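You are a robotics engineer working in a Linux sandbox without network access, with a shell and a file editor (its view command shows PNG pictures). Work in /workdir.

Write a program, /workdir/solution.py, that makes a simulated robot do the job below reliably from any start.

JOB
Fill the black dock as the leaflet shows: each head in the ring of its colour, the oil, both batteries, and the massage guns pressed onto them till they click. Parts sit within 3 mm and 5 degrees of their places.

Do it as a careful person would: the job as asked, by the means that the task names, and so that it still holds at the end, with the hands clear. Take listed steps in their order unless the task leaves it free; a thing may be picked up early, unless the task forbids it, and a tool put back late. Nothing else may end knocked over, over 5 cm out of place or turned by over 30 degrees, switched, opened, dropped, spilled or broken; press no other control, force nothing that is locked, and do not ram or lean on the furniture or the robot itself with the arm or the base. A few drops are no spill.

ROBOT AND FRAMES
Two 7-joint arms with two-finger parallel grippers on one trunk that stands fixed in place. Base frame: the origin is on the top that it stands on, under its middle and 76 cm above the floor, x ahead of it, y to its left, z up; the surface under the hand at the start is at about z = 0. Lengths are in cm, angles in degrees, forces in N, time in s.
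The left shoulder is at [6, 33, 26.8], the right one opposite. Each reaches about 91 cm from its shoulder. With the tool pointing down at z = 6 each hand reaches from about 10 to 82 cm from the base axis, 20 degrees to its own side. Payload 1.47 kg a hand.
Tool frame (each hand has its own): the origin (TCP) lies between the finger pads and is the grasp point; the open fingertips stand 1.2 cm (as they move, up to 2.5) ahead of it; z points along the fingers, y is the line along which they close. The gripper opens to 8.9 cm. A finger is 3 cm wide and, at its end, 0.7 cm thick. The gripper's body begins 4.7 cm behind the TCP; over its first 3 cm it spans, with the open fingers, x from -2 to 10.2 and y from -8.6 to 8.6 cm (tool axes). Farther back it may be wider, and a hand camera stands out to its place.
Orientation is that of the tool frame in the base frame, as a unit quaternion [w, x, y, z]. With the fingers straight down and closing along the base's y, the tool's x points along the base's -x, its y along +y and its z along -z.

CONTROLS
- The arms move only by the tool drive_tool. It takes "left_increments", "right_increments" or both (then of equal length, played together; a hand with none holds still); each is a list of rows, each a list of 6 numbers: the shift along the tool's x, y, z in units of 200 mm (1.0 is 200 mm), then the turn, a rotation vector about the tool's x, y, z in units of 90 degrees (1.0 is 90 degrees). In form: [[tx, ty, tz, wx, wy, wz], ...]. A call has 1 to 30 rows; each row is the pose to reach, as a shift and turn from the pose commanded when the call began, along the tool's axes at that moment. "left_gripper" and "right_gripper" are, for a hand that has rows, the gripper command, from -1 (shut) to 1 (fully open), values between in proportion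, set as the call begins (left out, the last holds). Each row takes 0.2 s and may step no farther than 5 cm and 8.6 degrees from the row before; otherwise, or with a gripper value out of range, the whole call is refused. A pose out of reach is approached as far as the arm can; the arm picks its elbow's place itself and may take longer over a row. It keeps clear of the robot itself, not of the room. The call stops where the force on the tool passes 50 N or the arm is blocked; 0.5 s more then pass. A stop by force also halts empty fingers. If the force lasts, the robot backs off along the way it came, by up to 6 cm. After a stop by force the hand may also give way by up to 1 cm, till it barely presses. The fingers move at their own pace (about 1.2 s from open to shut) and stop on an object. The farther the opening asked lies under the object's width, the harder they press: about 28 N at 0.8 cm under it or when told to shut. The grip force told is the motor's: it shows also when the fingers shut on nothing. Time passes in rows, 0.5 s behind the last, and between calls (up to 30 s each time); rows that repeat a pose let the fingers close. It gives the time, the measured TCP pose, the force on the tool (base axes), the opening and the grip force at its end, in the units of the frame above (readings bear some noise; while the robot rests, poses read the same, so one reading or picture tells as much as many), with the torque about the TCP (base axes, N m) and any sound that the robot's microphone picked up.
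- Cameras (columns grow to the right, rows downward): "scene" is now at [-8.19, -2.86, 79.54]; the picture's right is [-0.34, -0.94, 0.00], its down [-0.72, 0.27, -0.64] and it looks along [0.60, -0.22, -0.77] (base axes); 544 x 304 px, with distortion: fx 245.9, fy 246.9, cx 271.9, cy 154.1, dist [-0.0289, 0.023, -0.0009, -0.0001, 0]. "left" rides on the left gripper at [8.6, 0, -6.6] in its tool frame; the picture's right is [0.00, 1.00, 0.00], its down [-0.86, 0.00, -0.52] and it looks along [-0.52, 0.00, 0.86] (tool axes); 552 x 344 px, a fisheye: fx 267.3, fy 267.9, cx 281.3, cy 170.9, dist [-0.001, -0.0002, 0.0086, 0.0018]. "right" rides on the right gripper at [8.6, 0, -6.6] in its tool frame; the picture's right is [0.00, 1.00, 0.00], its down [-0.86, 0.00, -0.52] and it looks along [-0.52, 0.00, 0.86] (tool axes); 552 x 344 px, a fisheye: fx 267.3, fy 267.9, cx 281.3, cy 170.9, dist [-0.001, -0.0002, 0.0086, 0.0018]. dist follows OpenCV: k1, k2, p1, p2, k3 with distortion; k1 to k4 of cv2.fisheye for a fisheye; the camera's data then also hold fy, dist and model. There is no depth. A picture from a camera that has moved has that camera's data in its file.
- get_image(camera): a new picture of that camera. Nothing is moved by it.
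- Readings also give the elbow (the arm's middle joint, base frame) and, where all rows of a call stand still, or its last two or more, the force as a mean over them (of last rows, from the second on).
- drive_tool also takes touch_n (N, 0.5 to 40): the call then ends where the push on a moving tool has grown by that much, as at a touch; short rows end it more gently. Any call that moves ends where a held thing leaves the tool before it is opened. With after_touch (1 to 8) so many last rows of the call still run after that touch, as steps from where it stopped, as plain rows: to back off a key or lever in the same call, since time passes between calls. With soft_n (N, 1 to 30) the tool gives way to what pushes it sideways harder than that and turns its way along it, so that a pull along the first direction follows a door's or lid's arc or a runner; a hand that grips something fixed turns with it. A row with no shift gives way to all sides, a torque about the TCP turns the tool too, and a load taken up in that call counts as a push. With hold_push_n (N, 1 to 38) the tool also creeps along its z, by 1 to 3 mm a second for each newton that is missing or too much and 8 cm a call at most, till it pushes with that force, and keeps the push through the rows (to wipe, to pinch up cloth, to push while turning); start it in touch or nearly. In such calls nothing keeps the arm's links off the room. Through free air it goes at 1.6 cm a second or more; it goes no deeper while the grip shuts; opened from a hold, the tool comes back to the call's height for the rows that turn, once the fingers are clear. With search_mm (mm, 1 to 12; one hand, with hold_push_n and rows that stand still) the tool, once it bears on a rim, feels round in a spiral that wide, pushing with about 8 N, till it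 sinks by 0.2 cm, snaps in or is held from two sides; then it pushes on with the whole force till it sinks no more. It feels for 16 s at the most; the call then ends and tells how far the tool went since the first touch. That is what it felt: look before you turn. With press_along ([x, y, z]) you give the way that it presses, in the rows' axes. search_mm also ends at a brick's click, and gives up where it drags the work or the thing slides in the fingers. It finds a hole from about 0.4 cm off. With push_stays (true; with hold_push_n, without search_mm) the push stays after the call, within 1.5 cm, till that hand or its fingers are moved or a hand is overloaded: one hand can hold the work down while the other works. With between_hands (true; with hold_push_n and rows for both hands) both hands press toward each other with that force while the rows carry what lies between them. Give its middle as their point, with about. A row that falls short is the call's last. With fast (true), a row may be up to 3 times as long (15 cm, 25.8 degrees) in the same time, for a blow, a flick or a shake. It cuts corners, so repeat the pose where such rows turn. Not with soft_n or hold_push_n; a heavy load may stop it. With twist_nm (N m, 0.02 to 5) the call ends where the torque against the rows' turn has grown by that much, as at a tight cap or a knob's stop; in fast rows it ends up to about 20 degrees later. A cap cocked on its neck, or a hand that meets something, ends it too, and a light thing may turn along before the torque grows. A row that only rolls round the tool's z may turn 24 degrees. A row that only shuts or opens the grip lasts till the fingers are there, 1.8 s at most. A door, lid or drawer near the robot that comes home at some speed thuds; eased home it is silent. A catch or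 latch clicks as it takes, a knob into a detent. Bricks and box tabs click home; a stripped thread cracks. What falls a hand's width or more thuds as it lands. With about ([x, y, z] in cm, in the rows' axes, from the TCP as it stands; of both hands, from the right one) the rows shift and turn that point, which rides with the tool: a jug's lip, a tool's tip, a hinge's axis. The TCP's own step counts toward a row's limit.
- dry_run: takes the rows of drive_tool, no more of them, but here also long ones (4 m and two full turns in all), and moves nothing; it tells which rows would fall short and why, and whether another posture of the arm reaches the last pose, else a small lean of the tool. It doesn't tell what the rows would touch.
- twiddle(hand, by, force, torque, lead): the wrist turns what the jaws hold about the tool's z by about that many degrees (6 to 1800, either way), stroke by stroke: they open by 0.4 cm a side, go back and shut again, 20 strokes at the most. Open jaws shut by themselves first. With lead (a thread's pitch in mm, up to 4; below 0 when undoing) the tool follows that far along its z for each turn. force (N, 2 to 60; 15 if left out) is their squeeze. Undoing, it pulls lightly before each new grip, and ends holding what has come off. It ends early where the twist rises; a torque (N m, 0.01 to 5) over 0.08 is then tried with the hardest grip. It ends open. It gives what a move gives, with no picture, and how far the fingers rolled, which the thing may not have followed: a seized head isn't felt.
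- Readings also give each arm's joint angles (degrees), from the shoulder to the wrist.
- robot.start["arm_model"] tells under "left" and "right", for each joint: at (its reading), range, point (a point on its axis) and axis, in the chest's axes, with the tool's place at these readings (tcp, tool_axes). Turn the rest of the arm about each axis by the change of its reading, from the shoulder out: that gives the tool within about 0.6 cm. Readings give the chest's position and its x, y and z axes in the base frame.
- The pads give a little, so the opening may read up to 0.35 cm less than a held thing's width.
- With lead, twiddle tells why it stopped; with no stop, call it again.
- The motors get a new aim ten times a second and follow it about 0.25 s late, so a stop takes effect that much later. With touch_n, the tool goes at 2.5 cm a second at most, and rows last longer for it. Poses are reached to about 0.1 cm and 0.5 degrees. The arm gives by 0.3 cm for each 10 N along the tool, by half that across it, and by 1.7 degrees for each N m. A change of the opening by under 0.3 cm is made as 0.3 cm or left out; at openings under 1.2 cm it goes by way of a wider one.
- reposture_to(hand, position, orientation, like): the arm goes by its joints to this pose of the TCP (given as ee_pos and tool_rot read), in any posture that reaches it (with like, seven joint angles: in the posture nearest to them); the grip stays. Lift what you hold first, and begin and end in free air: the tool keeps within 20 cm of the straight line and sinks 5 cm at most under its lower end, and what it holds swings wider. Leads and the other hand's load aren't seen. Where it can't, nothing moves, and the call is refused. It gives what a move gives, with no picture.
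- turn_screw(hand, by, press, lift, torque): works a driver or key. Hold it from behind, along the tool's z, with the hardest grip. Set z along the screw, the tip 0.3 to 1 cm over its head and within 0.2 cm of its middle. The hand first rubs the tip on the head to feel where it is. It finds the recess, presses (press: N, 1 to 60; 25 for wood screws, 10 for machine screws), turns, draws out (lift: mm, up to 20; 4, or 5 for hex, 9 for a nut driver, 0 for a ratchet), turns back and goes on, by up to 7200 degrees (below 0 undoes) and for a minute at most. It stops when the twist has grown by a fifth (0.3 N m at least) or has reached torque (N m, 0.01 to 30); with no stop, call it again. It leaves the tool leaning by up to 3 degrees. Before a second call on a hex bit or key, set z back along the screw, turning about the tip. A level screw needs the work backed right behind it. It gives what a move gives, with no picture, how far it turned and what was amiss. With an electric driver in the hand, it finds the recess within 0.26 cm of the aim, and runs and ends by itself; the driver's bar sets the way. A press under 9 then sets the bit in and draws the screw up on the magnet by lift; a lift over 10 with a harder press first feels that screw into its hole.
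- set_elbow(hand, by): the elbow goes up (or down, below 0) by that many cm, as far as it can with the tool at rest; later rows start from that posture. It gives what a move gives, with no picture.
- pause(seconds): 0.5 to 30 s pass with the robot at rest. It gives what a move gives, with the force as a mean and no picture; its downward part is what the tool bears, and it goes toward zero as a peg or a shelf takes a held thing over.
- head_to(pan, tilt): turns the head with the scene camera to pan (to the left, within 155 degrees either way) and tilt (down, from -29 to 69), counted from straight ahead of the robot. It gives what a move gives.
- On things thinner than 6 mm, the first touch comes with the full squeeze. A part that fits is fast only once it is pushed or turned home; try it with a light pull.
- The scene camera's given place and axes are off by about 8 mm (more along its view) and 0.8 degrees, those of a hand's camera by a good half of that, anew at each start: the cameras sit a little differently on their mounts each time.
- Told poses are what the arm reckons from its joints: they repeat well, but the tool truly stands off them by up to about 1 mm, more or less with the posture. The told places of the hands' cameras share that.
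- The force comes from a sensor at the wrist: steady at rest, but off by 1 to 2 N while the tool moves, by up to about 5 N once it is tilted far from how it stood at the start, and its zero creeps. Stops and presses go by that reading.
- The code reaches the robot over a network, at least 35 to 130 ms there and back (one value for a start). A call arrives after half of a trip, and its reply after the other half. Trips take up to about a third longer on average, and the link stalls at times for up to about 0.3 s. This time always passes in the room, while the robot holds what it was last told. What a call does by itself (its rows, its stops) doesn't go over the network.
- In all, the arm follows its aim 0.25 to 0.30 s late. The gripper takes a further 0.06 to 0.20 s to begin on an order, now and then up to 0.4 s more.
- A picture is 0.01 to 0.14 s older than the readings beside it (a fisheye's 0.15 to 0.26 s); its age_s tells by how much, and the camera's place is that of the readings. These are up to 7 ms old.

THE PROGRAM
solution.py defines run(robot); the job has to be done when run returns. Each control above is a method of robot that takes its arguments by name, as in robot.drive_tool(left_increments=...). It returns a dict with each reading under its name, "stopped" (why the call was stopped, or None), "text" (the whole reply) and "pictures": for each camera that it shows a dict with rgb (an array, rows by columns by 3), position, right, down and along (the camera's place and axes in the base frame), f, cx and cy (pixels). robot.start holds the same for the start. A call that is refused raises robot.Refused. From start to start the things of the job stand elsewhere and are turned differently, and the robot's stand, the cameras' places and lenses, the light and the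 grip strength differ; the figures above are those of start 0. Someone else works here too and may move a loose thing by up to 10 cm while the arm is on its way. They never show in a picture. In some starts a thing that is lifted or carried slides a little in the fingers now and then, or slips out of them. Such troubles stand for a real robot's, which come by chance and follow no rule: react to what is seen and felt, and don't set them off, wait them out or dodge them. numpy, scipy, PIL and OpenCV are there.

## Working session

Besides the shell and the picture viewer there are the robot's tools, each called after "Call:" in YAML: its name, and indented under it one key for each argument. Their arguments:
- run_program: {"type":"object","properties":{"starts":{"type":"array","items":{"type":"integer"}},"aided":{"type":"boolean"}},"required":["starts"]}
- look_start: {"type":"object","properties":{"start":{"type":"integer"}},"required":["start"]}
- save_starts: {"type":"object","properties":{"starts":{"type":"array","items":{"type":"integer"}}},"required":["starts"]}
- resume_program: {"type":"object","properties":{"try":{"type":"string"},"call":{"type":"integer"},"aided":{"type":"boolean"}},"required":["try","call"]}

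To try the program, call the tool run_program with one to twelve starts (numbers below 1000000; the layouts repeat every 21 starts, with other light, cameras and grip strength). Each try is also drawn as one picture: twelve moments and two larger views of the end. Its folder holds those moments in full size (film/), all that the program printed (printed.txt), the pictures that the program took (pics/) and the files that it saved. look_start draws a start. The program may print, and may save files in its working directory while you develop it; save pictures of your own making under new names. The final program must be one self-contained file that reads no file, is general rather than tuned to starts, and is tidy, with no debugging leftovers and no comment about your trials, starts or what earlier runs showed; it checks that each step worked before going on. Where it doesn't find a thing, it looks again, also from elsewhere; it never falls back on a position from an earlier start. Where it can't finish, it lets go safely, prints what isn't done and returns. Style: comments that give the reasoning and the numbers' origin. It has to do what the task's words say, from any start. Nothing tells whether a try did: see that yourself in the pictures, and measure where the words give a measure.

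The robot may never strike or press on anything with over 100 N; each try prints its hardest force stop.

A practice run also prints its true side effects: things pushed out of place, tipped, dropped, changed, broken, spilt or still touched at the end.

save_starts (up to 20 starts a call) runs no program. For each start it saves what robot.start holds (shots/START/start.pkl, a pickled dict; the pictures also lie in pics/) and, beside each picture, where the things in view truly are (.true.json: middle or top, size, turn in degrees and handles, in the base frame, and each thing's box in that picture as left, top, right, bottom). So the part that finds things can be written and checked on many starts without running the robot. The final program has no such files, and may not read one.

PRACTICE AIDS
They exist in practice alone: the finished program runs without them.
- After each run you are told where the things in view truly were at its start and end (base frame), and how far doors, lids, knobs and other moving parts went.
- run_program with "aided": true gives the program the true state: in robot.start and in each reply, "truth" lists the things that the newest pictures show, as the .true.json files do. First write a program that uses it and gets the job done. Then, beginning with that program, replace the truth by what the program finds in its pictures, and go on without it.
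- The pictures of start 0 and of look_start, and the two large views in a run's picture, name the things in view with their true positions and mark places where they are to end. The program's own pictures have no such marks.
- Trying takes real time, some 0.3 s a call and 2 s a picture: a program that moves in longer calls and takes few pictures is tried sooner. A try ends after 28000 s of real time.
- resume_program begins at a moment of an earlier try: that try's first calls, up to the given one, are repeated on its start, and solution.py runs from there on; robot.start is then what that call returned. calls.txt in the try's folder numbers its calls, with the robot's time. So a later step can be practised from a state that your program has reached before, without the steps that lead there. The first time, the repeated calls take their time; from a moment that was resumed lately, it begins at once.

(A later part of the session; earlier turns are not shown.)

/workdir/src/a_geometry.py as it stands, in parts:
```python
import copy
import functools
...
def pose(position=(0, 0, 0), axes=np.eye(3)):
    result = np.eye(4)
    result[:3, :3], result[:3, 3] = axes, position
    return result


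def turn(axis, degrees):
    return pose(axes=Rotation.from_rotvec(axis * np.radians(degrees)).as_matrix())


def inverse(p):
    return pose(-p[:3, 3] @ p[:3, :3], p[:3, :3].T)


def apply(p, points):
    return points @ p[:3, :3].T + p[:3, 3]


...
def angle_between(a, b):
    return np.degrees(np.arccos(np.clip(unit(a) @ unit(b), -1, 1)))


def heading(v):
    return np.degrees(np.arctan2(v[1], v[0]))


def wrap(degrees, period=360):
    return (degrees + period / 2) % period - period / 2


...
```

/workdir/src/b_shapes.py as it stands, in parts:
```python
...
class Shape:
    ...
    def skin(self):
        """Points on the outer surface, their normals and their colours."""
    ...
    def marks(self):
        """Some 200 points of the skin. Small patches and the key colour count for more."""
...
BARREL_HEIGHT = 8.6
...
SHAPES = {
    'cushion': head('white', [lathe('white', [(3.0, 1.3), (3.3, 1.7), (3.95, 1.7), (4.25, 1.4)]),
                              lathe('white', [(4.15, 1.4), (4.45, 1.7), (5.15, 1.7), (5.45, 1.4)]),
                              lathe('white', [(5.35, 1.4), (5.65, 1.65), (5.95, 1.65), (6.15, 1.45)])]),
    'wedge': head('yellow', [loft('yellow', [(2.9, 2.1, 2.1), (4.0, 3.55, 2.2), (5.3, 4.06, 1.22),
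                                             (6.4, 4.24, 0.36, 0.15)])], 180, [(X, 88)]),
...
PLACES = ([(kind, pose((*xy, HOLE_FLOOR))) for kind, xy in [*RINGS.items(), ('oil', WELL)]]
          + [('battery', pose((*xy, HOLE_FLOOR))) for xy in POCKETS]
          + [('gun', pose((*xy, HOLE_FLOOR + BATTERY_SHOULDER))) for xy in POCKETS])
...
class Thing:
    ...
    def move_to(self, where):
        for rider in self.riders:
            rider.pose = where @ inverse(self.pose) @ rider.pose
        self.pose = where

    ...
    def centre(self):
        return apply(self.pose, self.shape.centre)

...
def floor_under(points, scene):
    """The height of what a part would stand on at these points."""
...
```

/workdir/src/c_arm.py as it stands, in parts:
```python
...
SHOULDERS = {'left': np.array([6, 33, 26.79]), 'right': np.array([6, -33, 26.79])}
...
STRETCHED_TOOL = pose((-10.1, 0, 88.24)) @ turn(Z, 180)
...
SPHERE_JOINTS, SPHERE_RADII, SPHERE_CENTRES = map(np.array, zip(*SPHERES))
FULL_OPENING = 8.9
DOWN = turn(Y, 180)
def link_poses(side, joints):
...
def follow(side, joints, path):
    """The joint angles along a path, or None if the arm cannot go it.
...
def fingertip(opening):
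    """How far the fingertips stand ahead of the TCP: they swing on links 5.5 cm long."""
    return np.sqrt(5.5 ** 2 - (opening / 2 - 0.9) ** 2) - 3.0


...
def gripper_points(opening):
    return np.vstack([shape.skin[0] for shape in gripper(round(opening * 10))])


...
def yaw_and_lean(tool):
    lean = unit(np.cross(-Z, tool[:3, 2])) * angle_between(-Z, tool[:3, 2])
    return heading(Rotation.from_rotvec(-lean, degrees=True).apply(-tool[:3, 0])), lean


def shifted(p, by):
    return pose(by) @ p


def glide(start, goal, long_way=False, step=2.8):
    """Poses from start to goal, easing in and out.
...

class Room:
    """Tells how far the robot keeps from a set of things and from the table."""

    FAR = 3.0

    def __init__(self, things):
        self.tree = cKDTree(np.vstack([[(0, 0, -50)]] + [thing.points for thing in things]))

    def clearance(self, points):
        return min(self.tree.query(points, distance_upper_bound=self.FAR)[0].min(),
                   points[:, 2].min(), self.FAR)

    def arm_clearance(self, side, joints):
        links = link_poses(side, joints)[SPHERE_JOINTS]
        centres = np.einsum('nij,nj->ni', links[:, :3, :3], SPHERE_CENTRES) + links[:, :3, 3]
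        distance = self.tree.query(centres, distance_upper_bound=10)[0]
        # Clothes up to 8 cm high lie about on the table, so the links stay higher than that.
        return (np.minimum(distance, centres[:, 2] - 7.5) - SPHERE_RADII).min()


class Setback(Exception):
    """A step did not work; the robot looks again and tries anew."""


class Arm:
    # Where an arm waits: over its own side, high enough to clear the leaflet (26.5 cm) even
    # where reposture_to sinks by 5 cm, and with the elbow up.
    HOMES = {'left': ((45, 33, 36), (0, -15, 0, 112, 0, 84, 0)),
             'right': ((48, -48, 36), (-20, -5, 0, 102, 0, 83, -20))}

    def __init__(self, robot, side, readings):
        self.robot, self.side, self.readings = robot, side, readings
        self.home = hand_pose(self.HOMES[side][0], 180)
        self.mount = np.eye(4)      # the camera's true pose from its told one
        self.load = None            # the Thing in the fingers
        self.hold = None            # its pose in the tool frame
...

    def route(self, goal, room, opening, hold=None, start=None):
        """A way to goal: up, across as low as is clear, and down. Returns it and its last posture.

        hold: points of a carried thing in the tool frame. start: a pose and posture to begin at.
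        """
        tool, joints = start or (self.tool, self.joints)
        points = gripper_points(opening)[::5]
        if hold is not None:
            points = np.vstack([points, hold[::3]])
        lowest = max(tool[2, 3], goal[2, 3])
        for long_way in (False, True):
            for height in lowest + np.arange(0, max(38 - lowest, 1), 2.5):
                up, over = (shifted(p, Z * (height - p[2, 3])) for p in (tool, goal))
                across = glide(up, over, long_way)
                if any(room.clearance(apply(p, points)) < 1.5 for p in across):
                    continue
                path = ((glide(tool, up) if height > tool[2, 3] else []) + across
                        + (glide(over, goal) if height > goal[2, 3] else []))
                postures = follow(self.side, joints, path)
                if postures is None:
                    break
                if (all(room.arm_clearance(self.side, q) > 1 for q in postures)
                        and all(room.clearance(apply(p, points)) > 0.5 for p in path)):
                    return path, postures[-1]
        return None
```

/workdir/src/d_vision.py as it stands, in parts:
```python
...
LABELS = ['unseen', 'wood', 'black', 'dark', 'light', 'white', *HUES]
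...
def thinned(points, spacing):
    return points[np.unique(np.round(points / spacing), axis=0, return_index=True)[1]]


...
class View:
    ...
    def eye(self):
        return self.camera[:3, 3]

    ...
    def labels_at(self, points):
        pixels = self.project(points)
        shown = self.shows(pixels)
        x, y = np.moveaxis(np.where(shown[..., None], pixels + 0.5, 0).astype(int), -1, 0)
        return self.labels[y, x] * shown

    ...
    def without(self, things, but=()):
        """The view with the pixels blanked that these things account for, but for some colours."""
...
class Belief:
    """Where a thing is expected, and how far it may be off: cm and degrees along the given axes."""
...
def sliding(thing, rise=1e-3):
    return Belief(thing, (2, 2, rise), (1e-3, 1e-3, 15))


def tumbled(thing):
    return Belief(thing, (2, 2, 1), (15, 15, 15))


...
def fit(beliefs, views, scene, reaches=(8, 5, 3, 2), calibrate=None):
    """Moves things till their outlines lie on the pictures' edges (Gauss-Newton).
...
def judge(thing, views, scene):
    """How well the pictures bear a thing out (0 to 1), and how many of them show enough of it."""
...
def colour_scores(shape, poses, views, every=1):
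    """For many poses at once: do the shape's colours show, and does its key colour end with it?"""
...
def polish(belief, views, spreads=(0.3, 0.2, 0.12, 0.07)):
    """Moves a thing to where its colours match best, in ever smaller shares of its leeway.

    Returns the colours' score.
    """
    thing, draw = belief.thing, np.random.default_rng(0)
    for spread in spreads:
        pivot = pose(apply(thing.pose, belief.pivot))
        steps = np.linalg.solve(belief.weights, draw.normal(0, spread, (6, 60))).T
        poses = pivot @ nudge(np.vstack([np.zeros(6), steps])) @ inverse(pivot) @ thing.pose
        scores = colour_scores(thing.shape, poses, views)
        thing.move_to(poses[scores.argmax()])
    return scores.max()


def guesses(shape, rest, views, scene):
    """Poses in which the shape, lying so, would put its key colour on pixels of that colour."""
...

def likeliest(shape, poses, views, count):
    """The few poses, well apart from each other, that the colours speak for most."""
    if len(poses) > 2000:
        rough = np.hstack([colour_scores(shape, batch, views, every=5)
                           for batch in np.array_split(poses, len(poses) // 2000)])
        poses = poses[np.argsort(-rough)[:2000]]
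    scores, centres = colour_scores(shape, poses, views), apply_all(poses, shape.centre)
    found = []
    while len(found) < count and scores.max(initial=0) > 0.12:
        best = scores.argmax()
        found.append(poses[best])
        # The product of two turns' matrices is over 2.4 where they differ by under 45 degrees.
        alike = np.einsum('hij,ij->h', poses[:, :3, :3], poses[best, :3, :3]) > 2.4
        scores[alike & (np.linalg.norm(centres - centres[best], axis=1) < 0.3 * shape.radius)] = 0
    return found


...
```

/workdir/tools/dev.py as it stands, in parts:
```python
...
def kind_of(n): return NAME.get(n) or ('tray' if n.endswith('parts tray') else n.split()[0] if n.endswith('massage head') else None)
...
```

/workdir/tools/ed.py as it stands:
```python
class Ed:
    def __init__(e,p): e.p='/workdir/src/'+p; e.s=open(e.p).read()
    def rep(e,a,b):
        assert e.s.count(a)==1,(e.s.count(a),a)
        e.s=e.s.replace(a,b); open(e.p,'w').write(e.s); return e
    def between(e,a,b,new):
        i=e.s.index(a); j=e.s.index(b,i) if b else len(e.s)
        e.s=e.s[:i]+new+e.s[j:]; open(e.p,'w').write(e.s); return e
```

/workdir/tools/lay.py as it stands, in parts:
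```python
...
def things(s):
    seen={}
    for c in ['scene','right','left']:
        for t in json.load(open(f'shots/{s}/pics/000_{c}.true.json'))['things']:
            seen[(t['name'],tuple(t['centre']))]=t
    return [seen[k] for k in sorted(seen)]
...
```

```bash
cd /workdir; python - <<'E'
exec(open('tools/ed.py').read())
e=Ed('d_vision.py')
e.rep("def likeliest(shape, poses, views, count):","def likeliest(shape, poses, views, count, least):")
e.rep("scores.max(initial=0) > 0.12","scores.max(initial=0) > least")
e.rep('''        scores = colour_scores(thing.shape, poses, views)
        thing.move_to(poses[scores.argmax()])
    return scores.max()
''','''        thing.move_to(poses[colour_scores(thing.shape, poses, views).argmax()])
    return thing.pose
''')
e.rep('''ever smaller shares of its leeway.

    Returns the colours' score.
    """''','''ever smaller shares of its leeway."""''')
e=Ed('c_arm.py')
e.between("class Room:","class Setback",'''class Room:
    """Tells how far the robot keeps from the table, a set of things and loose points."""

    FAR = 3.0

    def __init__(self, things, points):
        self.things = things
        clouds = [thing.points for thing in things] + [points]
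        self.owners = np.repeat(np.arange(len(clouds)), [len(cloud) for cloud in clouds])
        self.tree = cKDTree(np.vstack(clouds))

    def clearance(self, points):
        distance, nearest = self.tree.query(points, distance_upper_bound=self.FAR)
        least = min(distance.min(), points[:, 2].min(), self.FAR)
        # Close to a thing its skin's points are too far apart to tell, so its faces are asked.
        owners = self.owners[nearest[distance < 1]]
        for owner in np.unique(owners[owners < len(self.things)]):
            least = min(least, self.things[owner].distance(points[distance < 1][owners == owner]).min())
        return least

    def arm_clearance(self, side, joints):
        links = link_poses(side, joints)[SPHERE_JOINTS]
        centres = np.einsum('nij,nj->ni', links[:, :3, :3], SPHERE_CENTRES) + links[:, :3, 3]
        distance = self.tree.query(centres, distance_upper_bound=10)[0]
        return (np.minimum(distance, centres[:, 2]) - SPHERE_RADII).min()


''')
e.rep("'left': ((45, 33, 36), (0, -15, 0, 112, 0, 84, 0))","'left': ((45, 40, 36), (-10, -15, 0, 112, 0, 84, -10))")
e.between("    def route(",None,'''    def reaches(self, tool):
        """A quick first test: the wrist, 24.7 cm behind the TCP, gets 69 cm from the shoulder."""
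        return np.linalg.norm(apply(tool, -24.7 * Z) - SHOULDERS[self.side]) < 69

    def route(self, onward, room, opening, load=None, start=None):
        """A way up, across as low as is clear, and down, from which the poses onward can be gone.

        load: points of a carried thing in the tool frame. start: a pose and posture to begin at.
        Returns the way and the posture at the end of onward, or None.
        """
        (tool, joints), goal = start or (self.tool, self.joints), onward[0]
        points = gripper_points(opening)[::5]
        if load is not None:
            points = np.vstack([points, load[::3]])
        # Where the hand starts or ends close to something, it must at least come no closer.
        least = min([0.7] + [room.clearance(apply(p, points)) for p in (tool, goal)]) - 0.2
        lowest = max(tool[2, 3], goal[2, 3])
        for long_way in (False, True):
            for height in lowest + np.arange(0, max(38 - lowest, 1), 2):
                up, over = (shifted(p, Z * (height - p[2, 3])) for p in (tool, goal))
                across = glide(up, over, long_way)
                if any(room.clearance(apply(p, points)) < 1.5 for p in across):
                    continue
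                path = ((glide(tool, up) if height > tool[2, 3] else []) + across
                        + (glide(over, goal) if height > goal[2, 3] else []))
                postures = follow(self.side, joints, path + onward)
                if postures is None:
                    break
                if (all(room.arm_clearance(self.side, q) > 1 for q in postures)
                        and all(room.clearance(apply(p, points)) > least for p in path)):
                    return path, postures[-1]
        return None
''')
E
cat > src/e_world.py <<'E'


# ---------------------------------------------------------------------------------------------
# What is where.
# ---------------------------------------------------------------------------------------------

FURNISHINGS = ('dock', 'leaflet', 'tray')
# Things that are really there score 0.5 to 0.9 with judge(), mistaken ones seldom over 0.4.
LIKELY, CERTAIN = 0.4, 0.55
CELL = 2                # the table is mapped in squares of this size
CELLS = np.stack(np.meshgrid(np.arange(14, 71, CELL), np.arange(-96, 61, CELL), 0.0), -1)[:, :, 0]
CLUTTER_HEIGHT = 17     # the tallest other thing on the table is a storage box of 16 cm


def as_it_rests(thing, rise=1e-3):
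    return tumbled(thing) if thing.tilt > 0.5 else sliding(thing, rise)


def misfit(part, place):
    """How far a part is from a place, in cm at its middle and in degrees; like turns are alike."""
    relative, period = inverse(place) @ part.pose, part.shape.period
    twist = abs(wrap(heading(relative[:3, 0]), period)) if period else 0
    return np.linalg.norm(part.centre - apply(place, part.shape.centre)), max(part.tilt, twist)


class World:
    def __init__(self):
        # In the order of the search: the oil's white cap would pass for the cushion, and a
        # battery's teal for a gun's band. Trays show best once what stands in them is known.
        self.everything = [Thing(kind, np.eye(4)) for kind in (
            'dock', 'leaflet', 'oil', 'battery', 'battery', 'gun', 'gun', 'ball', 'flat', 'bullet',
            'fork', 'wedge', 'cushion', 'tray', 'tray')]
        self.dock, self.leaflet = self.everything[:2]
        self.things = []                    # those whose place is known
        self.hunches = []                   # spots where a lost thing may have been seen
        self.clutter = np.zeros((0, 3))     # points of all else that is in the way

    @property
    def lost(self):
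        return [thing for thing in self.everything if thing not in self.things]

    @property
    def loose_parts(self):
        return [thing for thing in self.things
                if thing.kind not in FURNISHINGS and thing not in self.dock.riders]

    def place(self, index):
        return self.dock.pose @ PLACES[index][1]

    def occupant(self, index):
        return next((part for part in self.dock.riders if part.kind == PLACES[index][0]
                     and misfit(part, self.place(index))[0] < 2), None)

    def lose(self, thing):
        self.things = [other for other in self.things if other is not thing and other not in thing.riders]
        self.dock.riders = [rider for rider in self.dock.riders if rider is not thing]

    def possible(self, thing):
        """Does the thing keep out of the table and of the others?"""
        points = apply(thing.pose, thing.shape.marks[0])
        if thing.kind in FURNISHINGS:
            return abs(thing.pose[2, 3]) < 1.5 and np.mean(floor_under(points, self.things) > 0) < 0.05
        return points[:, 2].min() > -0.5 and all(
            np.mean(other.distance(points) < -0.1) < 0.1
            for other in self.things if other.kind not in FURNISHINGS)

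    def ground(self):
        """Sets standing things exactly on what they stand on, which pins them in a single view."""
        for thing in sorted(self.things, key=lambda thing: thing.kind not in FURNISHINGS):
            sink = -thing.pose[2, 3]
            if thing.kind not in FURNISHINGS:
                sink += floor_under(thing.pose[None, :3, 3], self.things)[0]
            if thing.kind in FURNISHINGS or (thing.tilt < 0.5 and abs(sink) < 0.6):
                thing.move_to(shifted(thing.pose, Z * sink))

    def trials(self, thing, rests, views, unexplained):
        """Fits the thing at its likeliest poses. Yields those that can be, with their scores."""
        shape, part = thing.shape, thing.kind not in FURNISHINGS
        poses = np.vstack([guesses(shape, rest, unexplained, self.things * part) for rest in rests])
        if part and rests[0] is shape.rests[0] and self.dock in self.things:
            poses = np.vstack([poses, [self.place(index) for index in range(len(PLACES))]])
        # What a standing thing stands on may not be known yet, so it may rise by a tray's floor.
        starts = [polish(as_it_rests(Thing(thing.kind, start), 0.4), unexplained)
                  for start in likeliest(shape, poses, unexplained, 12, 0.12)]
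        for start in likeliest(shape, np.reshape(starts, (-1, 4, 4)), unexplained, 5, 0.3):
            thing.move_to(start)
            scene = self.things + thing.riders
            fit([as_it_rests(thing, 0.4)], views, scene, (10, 6, 4, 3, 2))
            score, witnesses = judge(thing, views, scene)
            if witnesses >= min(2, len(views)) and self.possible(thing):
                yield score, thing.pose

    def search(self, views, target, things):
        """Looks for lost things in views of a target. Far from it, the proof must be stronger."""
        off_parts = [view.without(view.blockers + self.things, ('slate', 'tray')) for view in views]
        for thing in things:
            if thing in self.things:
                continue
            unexplained = off_parts
            if thing.kind in FURNISHINGS:
                unexplained = [view.without(self.things) for view in off_parts]
            last_seen, score, best = thing.pose, 0, None
            for rests in (thing.shape.rests[:1], thing.shape.rests[1:]):
                if rests and score < CERTAIN + 0.1:
                    score, best = max([(score, best), *self.trials(thing, rests, views, unexplained)],
                                      key=lambda trial: trial[0])
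            if score > LIKELY:
                thing.move_to(best)
                if score > CERTAIN or np.linalg.norm((thing.centre - target)[:2]) < 18:
                    found = [thing] + thing.riders
                    self.things = self.things + found
                    off_parts = [view.without(found, ('slate', 'tray')) for view in off_parts]
                    continue
                self.hunches.append(thing.centre)
            thing.move_to(last_seen)
        self.ground()

    def check(self, views, target):
        """Fits anew what stands round a target. What the views speak against counts as lost."""
        for thing in self.things:
            if thing not in self.things or np.linalg.norm((thing.centre - target)[:2]) > 18:
                continue
            before = thing.pose
            if thing not in self.dock.riders:
                leeway = 0.3 if thing.tilt > 0.5 else 1e-3
                fit([Belief(thing, (0.5, 0.5, leeway), (12 * leeway, 12 * leeway, 5))], views, self.things)
            score, witnesses = judge(thing, views, self.things)
            if not witnesses or score < LIKELY:
                thing.move_to(before)
                if witnesses:
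                    self.lose(thing)

    def map_clutter(self, views):
        """Takes all of the table for cluttered that is neither seen bare nor by a known thing."""
        cells = CELLS.reshape(-1, 3)
        bare, seen = np.zeros((2, len(cells)))
        for view in views:
            labels = view.without(view.blockers + self.things).labels_at(cells)
            bare += labels == LABELS.index('wood')
            seen += labels > 0
        known = cKDTree(np.vstack([thing.points for thing in self.things]) * (1, 1, 0))
        cluttered = (bare <= 0.5 * seen) & (known.query(cells)[0] > 3)
        # Specks are shadows or glare.
        cluttered = cv2.morphologyEx(cluttered.reshape(CELLS.shape[:2]).astype(np.uint8),
                                     cv2.MORPH_OPEN, np.ones((3, 3), np.uint8))
        self.clutter = np.vstack([CELLS[cluttered > 0] + Z * height
                                  for height in np.linspace(1, CLUTTER_HEIGHT, 11)])
E
cat > src/f_plan.py <<'E'


# ---------------------------------------------------------------------------------------------
# Planning: how to hold a part so that it can be both taken and put down.
# ---------------------------------------------------------------------------------------------

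# Where the pads may meet a part: the height on it, the direction in which they close (0: along
# its y, 90: along its x, None: any) and its width there. The lower grip on a gun, by its handle,
# serves to stand up one that lies.
CONTACTS = {'cushion': [(4.8, None, 3.4)], 'wedge': [(5.8, 90, 4.2)], 'fork': [(5.7, 90, 4.35)],
            'bullet': [(3.9, None, 2.4)], 'flat': [(4.4, None, 3.8)], 'ball': [(4.8, None, 4.15)],
            'oil': [(6.3, None, 3.4)], 'battery': [(4.4, 0, 4.0), (4.4, 90, 3.4)],
            'gun': [(BARREL_HEIGHT, 90, 5.0), (3.4, 0, 3.9)]}
# Where that point lies on the pads: how far from the fingertips, how far off their middle line,
# and the cost of it. Only a pad's corner can reach a small part that lies flat.
PAD_SPOTS = [(1.2, 0, 0), (0.7, 0, 12), (0.8, 0.8, 25), (0.8, -0.8, 25), (0.45, 1, 50), (0.45, -1, 50)]
SLACK = 1.4         # the fingers open this much wider than the part
STANDOFF = 7.0      # the empty hand comes and goes along its fingers, from this far back
LIFT = 4.0          # a held part rises clear of holes and pegs, which are 2 cm deep
MOST_LEAN = 62      # a hand that leans farther comes too near the table
DOCK_LEAN = 47      # a part that lies flat goes into the dock with half of its quarter turn


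@functools.lru_cache(None)
def grips(kind):
    """Ways to hold a part: cost, the tool's pose in the part's frame, the width held."""
    return [(cost, pose(Z * height) @ turn(Z, yaw) @ turn(Y, lean) @ DOWN
             @ pose((aside, 0, depth - fingertip(width))), width)
            for height, closing, width in CONTACTS[kind]
            for yaw in (range(0, 360, 15) if closing is None else (closing, closing + 180))
            for lean in range(-135, 136, 15) for depth, aside, cost in PAD_SPOTS]


def lean_of(tool):
    return angle_between(tool[:3, 2], -Z)


class Station:
    """The hand at a part where it takes it or puts it down, with its ways there and back."""

    def __init__(self, part, where, hold, width, taking):
        self.part, self.where, self.hold, self.width, self.taking = part, where, hold, width, taking
        self.tool = where @ inverse(hold)
        self.opening = min(width + SLACK, FULL_OPENING)

    @property
    def empty_way(self):
        return [self.tool @ pose(-Z * back) for back in np.linspace(0, STANDOFF, 6)]

    @property
    def loaded_way(self):
        return [shifted(self.tool, Z * up) for up in np.linspace(0, LIFT, 3)]

    @property
    def load(self):
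        return apply(self.hold, self.part.shape.skin[0])

    def clearance(self, room):
        """The least gap on these ways between the hand and things, and the part and its neighbours."""
        part = Thing(self.part.kind, self.where)
        sweeps = [(p, gripper_points(self.opening)) for p in self.empty_way]
        sweeps += [(p, gripper_points(self.width)) for p in self.loaded_way]
        if not self.taking:     # all but the part's foot, which goes into a hole
            points = part.points
            sweeps.append((np.eye(4), points[points[:, 2] > points[:, 2].min() + 2.9]))
        least = np.inf
        for p, points in sweeps:
            if len(points) and least > 0:
                least = min(least, room.clearance(apply(p, points)))
        hand = apply(self.tool, gripper_points(self.opening))
        return least if least > 0 and part.distance(hand).min() > 0.25 else 0


def feasible(arm, stations, room, start, attempts):
    """Yields those of some (cost, station) that the arm can serve, the cheapest first.

    Each comes with the way to it, and with the pose and posture in which the hand leaves it.
    """
    yaw = yaw_and_lean(start[0])[0]
    queue = [(cost + lean_of(s.tool) ** 2 / 30 + abs(wrap(heading(-s.tool[:3, 0]) - yaw)) / 12, i, False, s)
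             for i, (cost, s) in enumerate(stations) if arm.reaches(s.tool)]
    heapq.heapify(queue)
    while queue and attempts:
        cost, i, cleared, station = heapq.heappop(queue)
        if not cleared:
            clearance = station.clearance(room.others)
            if clearance > 0.12:
                heapq.heappush(queue, (cost + 60 * max(1 - clearance, 0), i, True, station))
            continue
        attempts -= 1
        if station.taking:
            onward = station.empty_way[::-1] + station.loaded_way
            route = arm.route(onward, room.whole, station.opening, None, start)
        else:
            onward = station.loaded_way[::-1] + station.empty_way
            route = arm.route(onward, room.others, station.width, station.load, start)
        if route:
            yield station, route[0], (onward[-1], route[1])


Rooms = collections.namedtuple('Rooms', 'whole others')     # with and without the part at hand


def ways_to_put(arm, part, hold, width, goals, most_lean, room, start):
    stations = [(cost, Station(part, goal, hold, width, taking=False)) for cost, goal in goals]
    return feasible(arm, [(cost, s) for cost, s in stations if lean_of(s.tool) < most_lean], room, start, 12)


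def way_to_take(arm, part, goals, most_lean, room):
    """The station at which to take a part so that it can be put at one of the goals, and the way."""
    rests = thinned(np.array([goal[2, :3] for _, goal in goals]), 0.1)      # up, as the part sees it
    stations = []
    for cost, grip, width in grips(part.kind):
        tool = part.pose @ grip
        lean_after = min(angle_between(grip[:3, 2], -up) for up in rests)
        if lean_of(tool) < MOST_LEAN and abs(tool[2, 1]) < 0.45 and lean_after < most_lean:
            stations.append((cost + lean_after ** 2 / 30,
                             Station(part, part.pose, inverse(grip), width, taking=True)))
    if any(arm.reaches(goal @ inverse(s.hold)) for _, goal in goals[::5] for _, s in stations[::7]):
        for station, path, start in feasible(arm, stations, room, (arm.tool, arm.joints), 60):
            if any(ways_to_put(arm, part, station.hold, station.width, goals, most_lean, room, start)):
                return station, path
    return None


def turns_of(where, period):
    """Goals at a pose and at its turns about the upright by which the part is as well placed."""
    return [(0, pose(where[:3, 3]) @ turn(Z, yaw) @ pose(axes=where[:3, :3]))
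            for yaw in range(0, 360, period or 15)]


def free_spots(part, rest, dock, room):
    """Goals on the bare table for a part that rests so, with room round it and the dock near."""
    corners = apply(rest, part.shape.corners - part.shape.centre * (1, 1, 0))
    cells = CELLS[::2, ::2].reshape(-1, 3)
    reach = np.linalg.norm((cells - SHOULDERS['right'])[:, :2], axis=1)
    cells = cells[(reach > 35) & (reach < 63) & (cells[:, 0] < 64)]
    space = np.min([room.others.tree.query(cells + Z * height)[0] for height in (1, 8, 15)], axis=0)
    cost = (np.linalg.norm(cells - part.centre, axis=1) + np.linalg.norm(cells - dock.centre, axis=1)
            - 6 * np.minimum(space, 11))
    spots = [i for i in np.argsort(cost) if space[i] > np.linalg.norm(corners[:, :2], axis=1).max() + 1.5]
    return [(cost[i] - cost[spots[0]], goal) for i in spots[:8]
            for _, goal in turns_of(pose(cells[i] - Z * corners[:, 2].min()) @ rest, 30)]
E
sed -i 's/^import copy$/import collections\nimport copy/' src/a_geometry.py
cat > tools/t_plan.py <<'E'
exec(open('/workdir/tools/dev.py').read())
import json
def truth(s):
    seen={}
    for c in ['scene','right','left']:
        for t in json.load(open(f'/workdir/shots/{s}/pics/000_{c}.true.json'))['things']:
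            k=kind_of(t['name'])
            if k: seen[k,tuple(t['centre'])]=t
    T=[]
    for (k,_),t in seen.items():
        sh=SHAPES[k]
        if t.get('tilt'): p=pose(t['centre'])@turn(Z,t['yaw'])@turn(Y,float(os.environ.get('LY',90)))@pose(-sh.centre)
        else: p=pose(t['centre'])@turn(Z,t['yaw'])@pose(-sh.centre*[1,1,0]-[0,0,t['size'][2]/2])
        if k=='tray': p[2,3]=0
        T.append(Thing(k,p))
    return T
class Sim(Arm):
    def __init__(s,side):
        Arm.__init__(s,None,side,{}); s.t=s.home; s.q=follow(side,np.array(s.HOMES[side][1],float),glide(link_poses(side,np.array(s.HOMES[side][1],float))[-1]@STRETCHED_TOOL,s.home))[-1]
    tool=property(lambda s:s.t); joints=property(lambda s:s.q)
def desc(st): return 'y%4.0f l%2.0f%s'%(yaw_and_lean(st.tool)[0],lean_of(st.tool),'^' if st.tool[2,0]>.1 else 'v' if st.tool[2,0]<-.1 else ' ')
if __name__=='__main__':
  for s in map(int,sys.argv[1:]):
    T=truth(s); dock=[t for t in T if t.kind=='dock'][0]; R,L=Sim('right'),Sim('left'); done=[]; out=[]; t0=time.time()
    for kind,pl in PLACES:
        part=min([t for t in T if t.kind==kind and t not in done],key=lambda t:t.centre[1]); none=np.zeros((0,3))
        for tries in range(3):
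            room=Rooms(Room(T,none),Room([t for t in T if t is not part],none)); t1=time.time()
            for tag,goals,lean in (('',turns_of(dock.pose@pl,part.shape.period),DOCK_LEAN),('>spot',free_spots(part,np.eye(4),dock,room),MOST_LEAN)):
                for arm in (R,L):
                    w=way_to_take(arm,part,goals,lean,room)
                    if w: break
                if w: break
            if not w: out.append(kind+' NO PLAN'); break
            st,path=w; q=follow(arm.side,arm.q,path+st.empty_way[::-1]+st.loaded_way)[-1]
            pu,path2,(arm.t,arm.q)=next(ways_to_put(arm,part,st.hold,st.width,goals,lean,room,(st.loaded_way[-1],q)))
            c=st.clearance(room.others); part.pose=pu.where
            if lean_of(st.tool)>5 or tag or c<.6 or pu.clearance(room.others)<.6 or time.time()-t1>3: out.append('%s%s %s %s c%.1f -> %s c%.1f %.0fs'%(kind,tag,arm.side[0],desc(st),c,desc(pu),pu.clearance(room.others),time.time()-t1))
            if arm is L: L.__init__('left')
            if not tag: break
        done.append(part)
    print(s,'%.0fs'%(time.time()-t0),*out,sep=' | ')
E
export OMP_NUM_THREADS=1; timeout 550 python tools/t_plan.py 0 1 2 3 4 > v/o1.txt 2>&1 & timeout 550 python tools/t_plan.py 5 6 18 14 20 > v/o2.txt 2>&1; wait; cat v/o1.txt v/o2.txt
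```

```text
0 | 14s | fork NO PLAN | flat r y-176 l15^ c1.1 -> y-170 l15^ c0.9 2s
1 | 15s | cushion r y 152 l15^ c0.2 -> y 156 l15^ c0.9 6s | fork r y-175 l15^ c1.7 -> y 171 l15^ c0.9 0s | flat r y-175 l30^ c1.6 -> y-174 l30^ c0.6 2s | battery r y -85 l15^ c2.4 -> y -99 l15^ c0.9 0s
2 | 10s | fork r y-178 l15^ c1.5 -> y 176 l15^ c0.9 0s | flat r y-148 l15^ c2.1 -> y-154 l15^ c0.9 1s | battery r y  92 l15v c2.4 -> y  86 l15v c0.8 0s | gun NO PLAN
3 | 10s | cushion r y-175 l15^ c1.1 -> y-179 l15^ c0.9 2s | fork NO PLAN | flat r y-133 l15^ c0.9 -> y-149 l15^ c0.9 1s | battery r y -88 l15^ c0.8 -> y -89 l15^ c0.9 0s
4 | 10s | fork r y-158 l15^ c0.2 -> y -91 l15^ c0.9 1s | flat r y-105 l30^ c0.2 -> y-106 l30^ c0.9 2s | ball r y-105 l15^ c1.6 -> y-106 l15^ c0.9 1s | battery r y -90 l15^ c0.8 -> y  -1 l15^ c0.9 1s
5 | 12s | cushion r y 173 l15^ c1.1 -> y 175 l15^ c0.9 2s | fork r y 170 l15^ c0.3 -> y 175 l15^ c0.9 1s | flat r y-147 l15^ c2.2 -> y-140 l15^ c0.9 1s | battery r y -87 l15^ c2.4 -> y -95 l15^ c0.9 0s
6 | 11s | cushion r y 179 l15^ c1.1 -> y 180 l15^ c0.9 2s | fork r y-172 l15^ c0.8 -> y 180 l15^ c0.9 0s | flat r y 173 l30^ c1.5 -> y 180 l30^ c0.6 2s | ball r y 173 l15^ c1.7 -> y 180 l15^ c0.9 2s | battery r y -82 l15^ c2.5 -> y -90 l15^ c0.9 0s | gun NO PLAN
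18 | 10s | fork r y-178 l15^ c1.9 -> y -95 l15^ c0.9 1s | flat r y-133 l15^ c1.1 -> y-140 l15^ c0.9 1s | battery r y -88 l15^ c0.8 -> y  -5 l15^ c0.9 1s
14 | 12s | fork r y 180 l15^ c1.0 -> y 176 l15^ c0.9 1s | flat r y-150 l15^ c1.8 -> y-154 l15^ c0.9 1s | battery r y  90 l15v c2.4 -> y  86 l15v c0.8 0s | gun>spot l y  61 l45^ c1.1 -> y -60 l45v c0.4 2s
20 | 12s | cushion r y 179 l15^ c1.1 -> y 174 l15^ c0.9 2s | fork r y 180 l15^ c1.9 -> y-171 l15^ c0.9 0s | flat r y-105 l30^ c0.2 -> y-111 l30^ c0.9 2s | ball r y-105 l15^ c1.5 -> y -96 l15^ c0.9 1s | battery l y  90 l30^ c2.2 -> y  99 l30^ c0.6 2s
```

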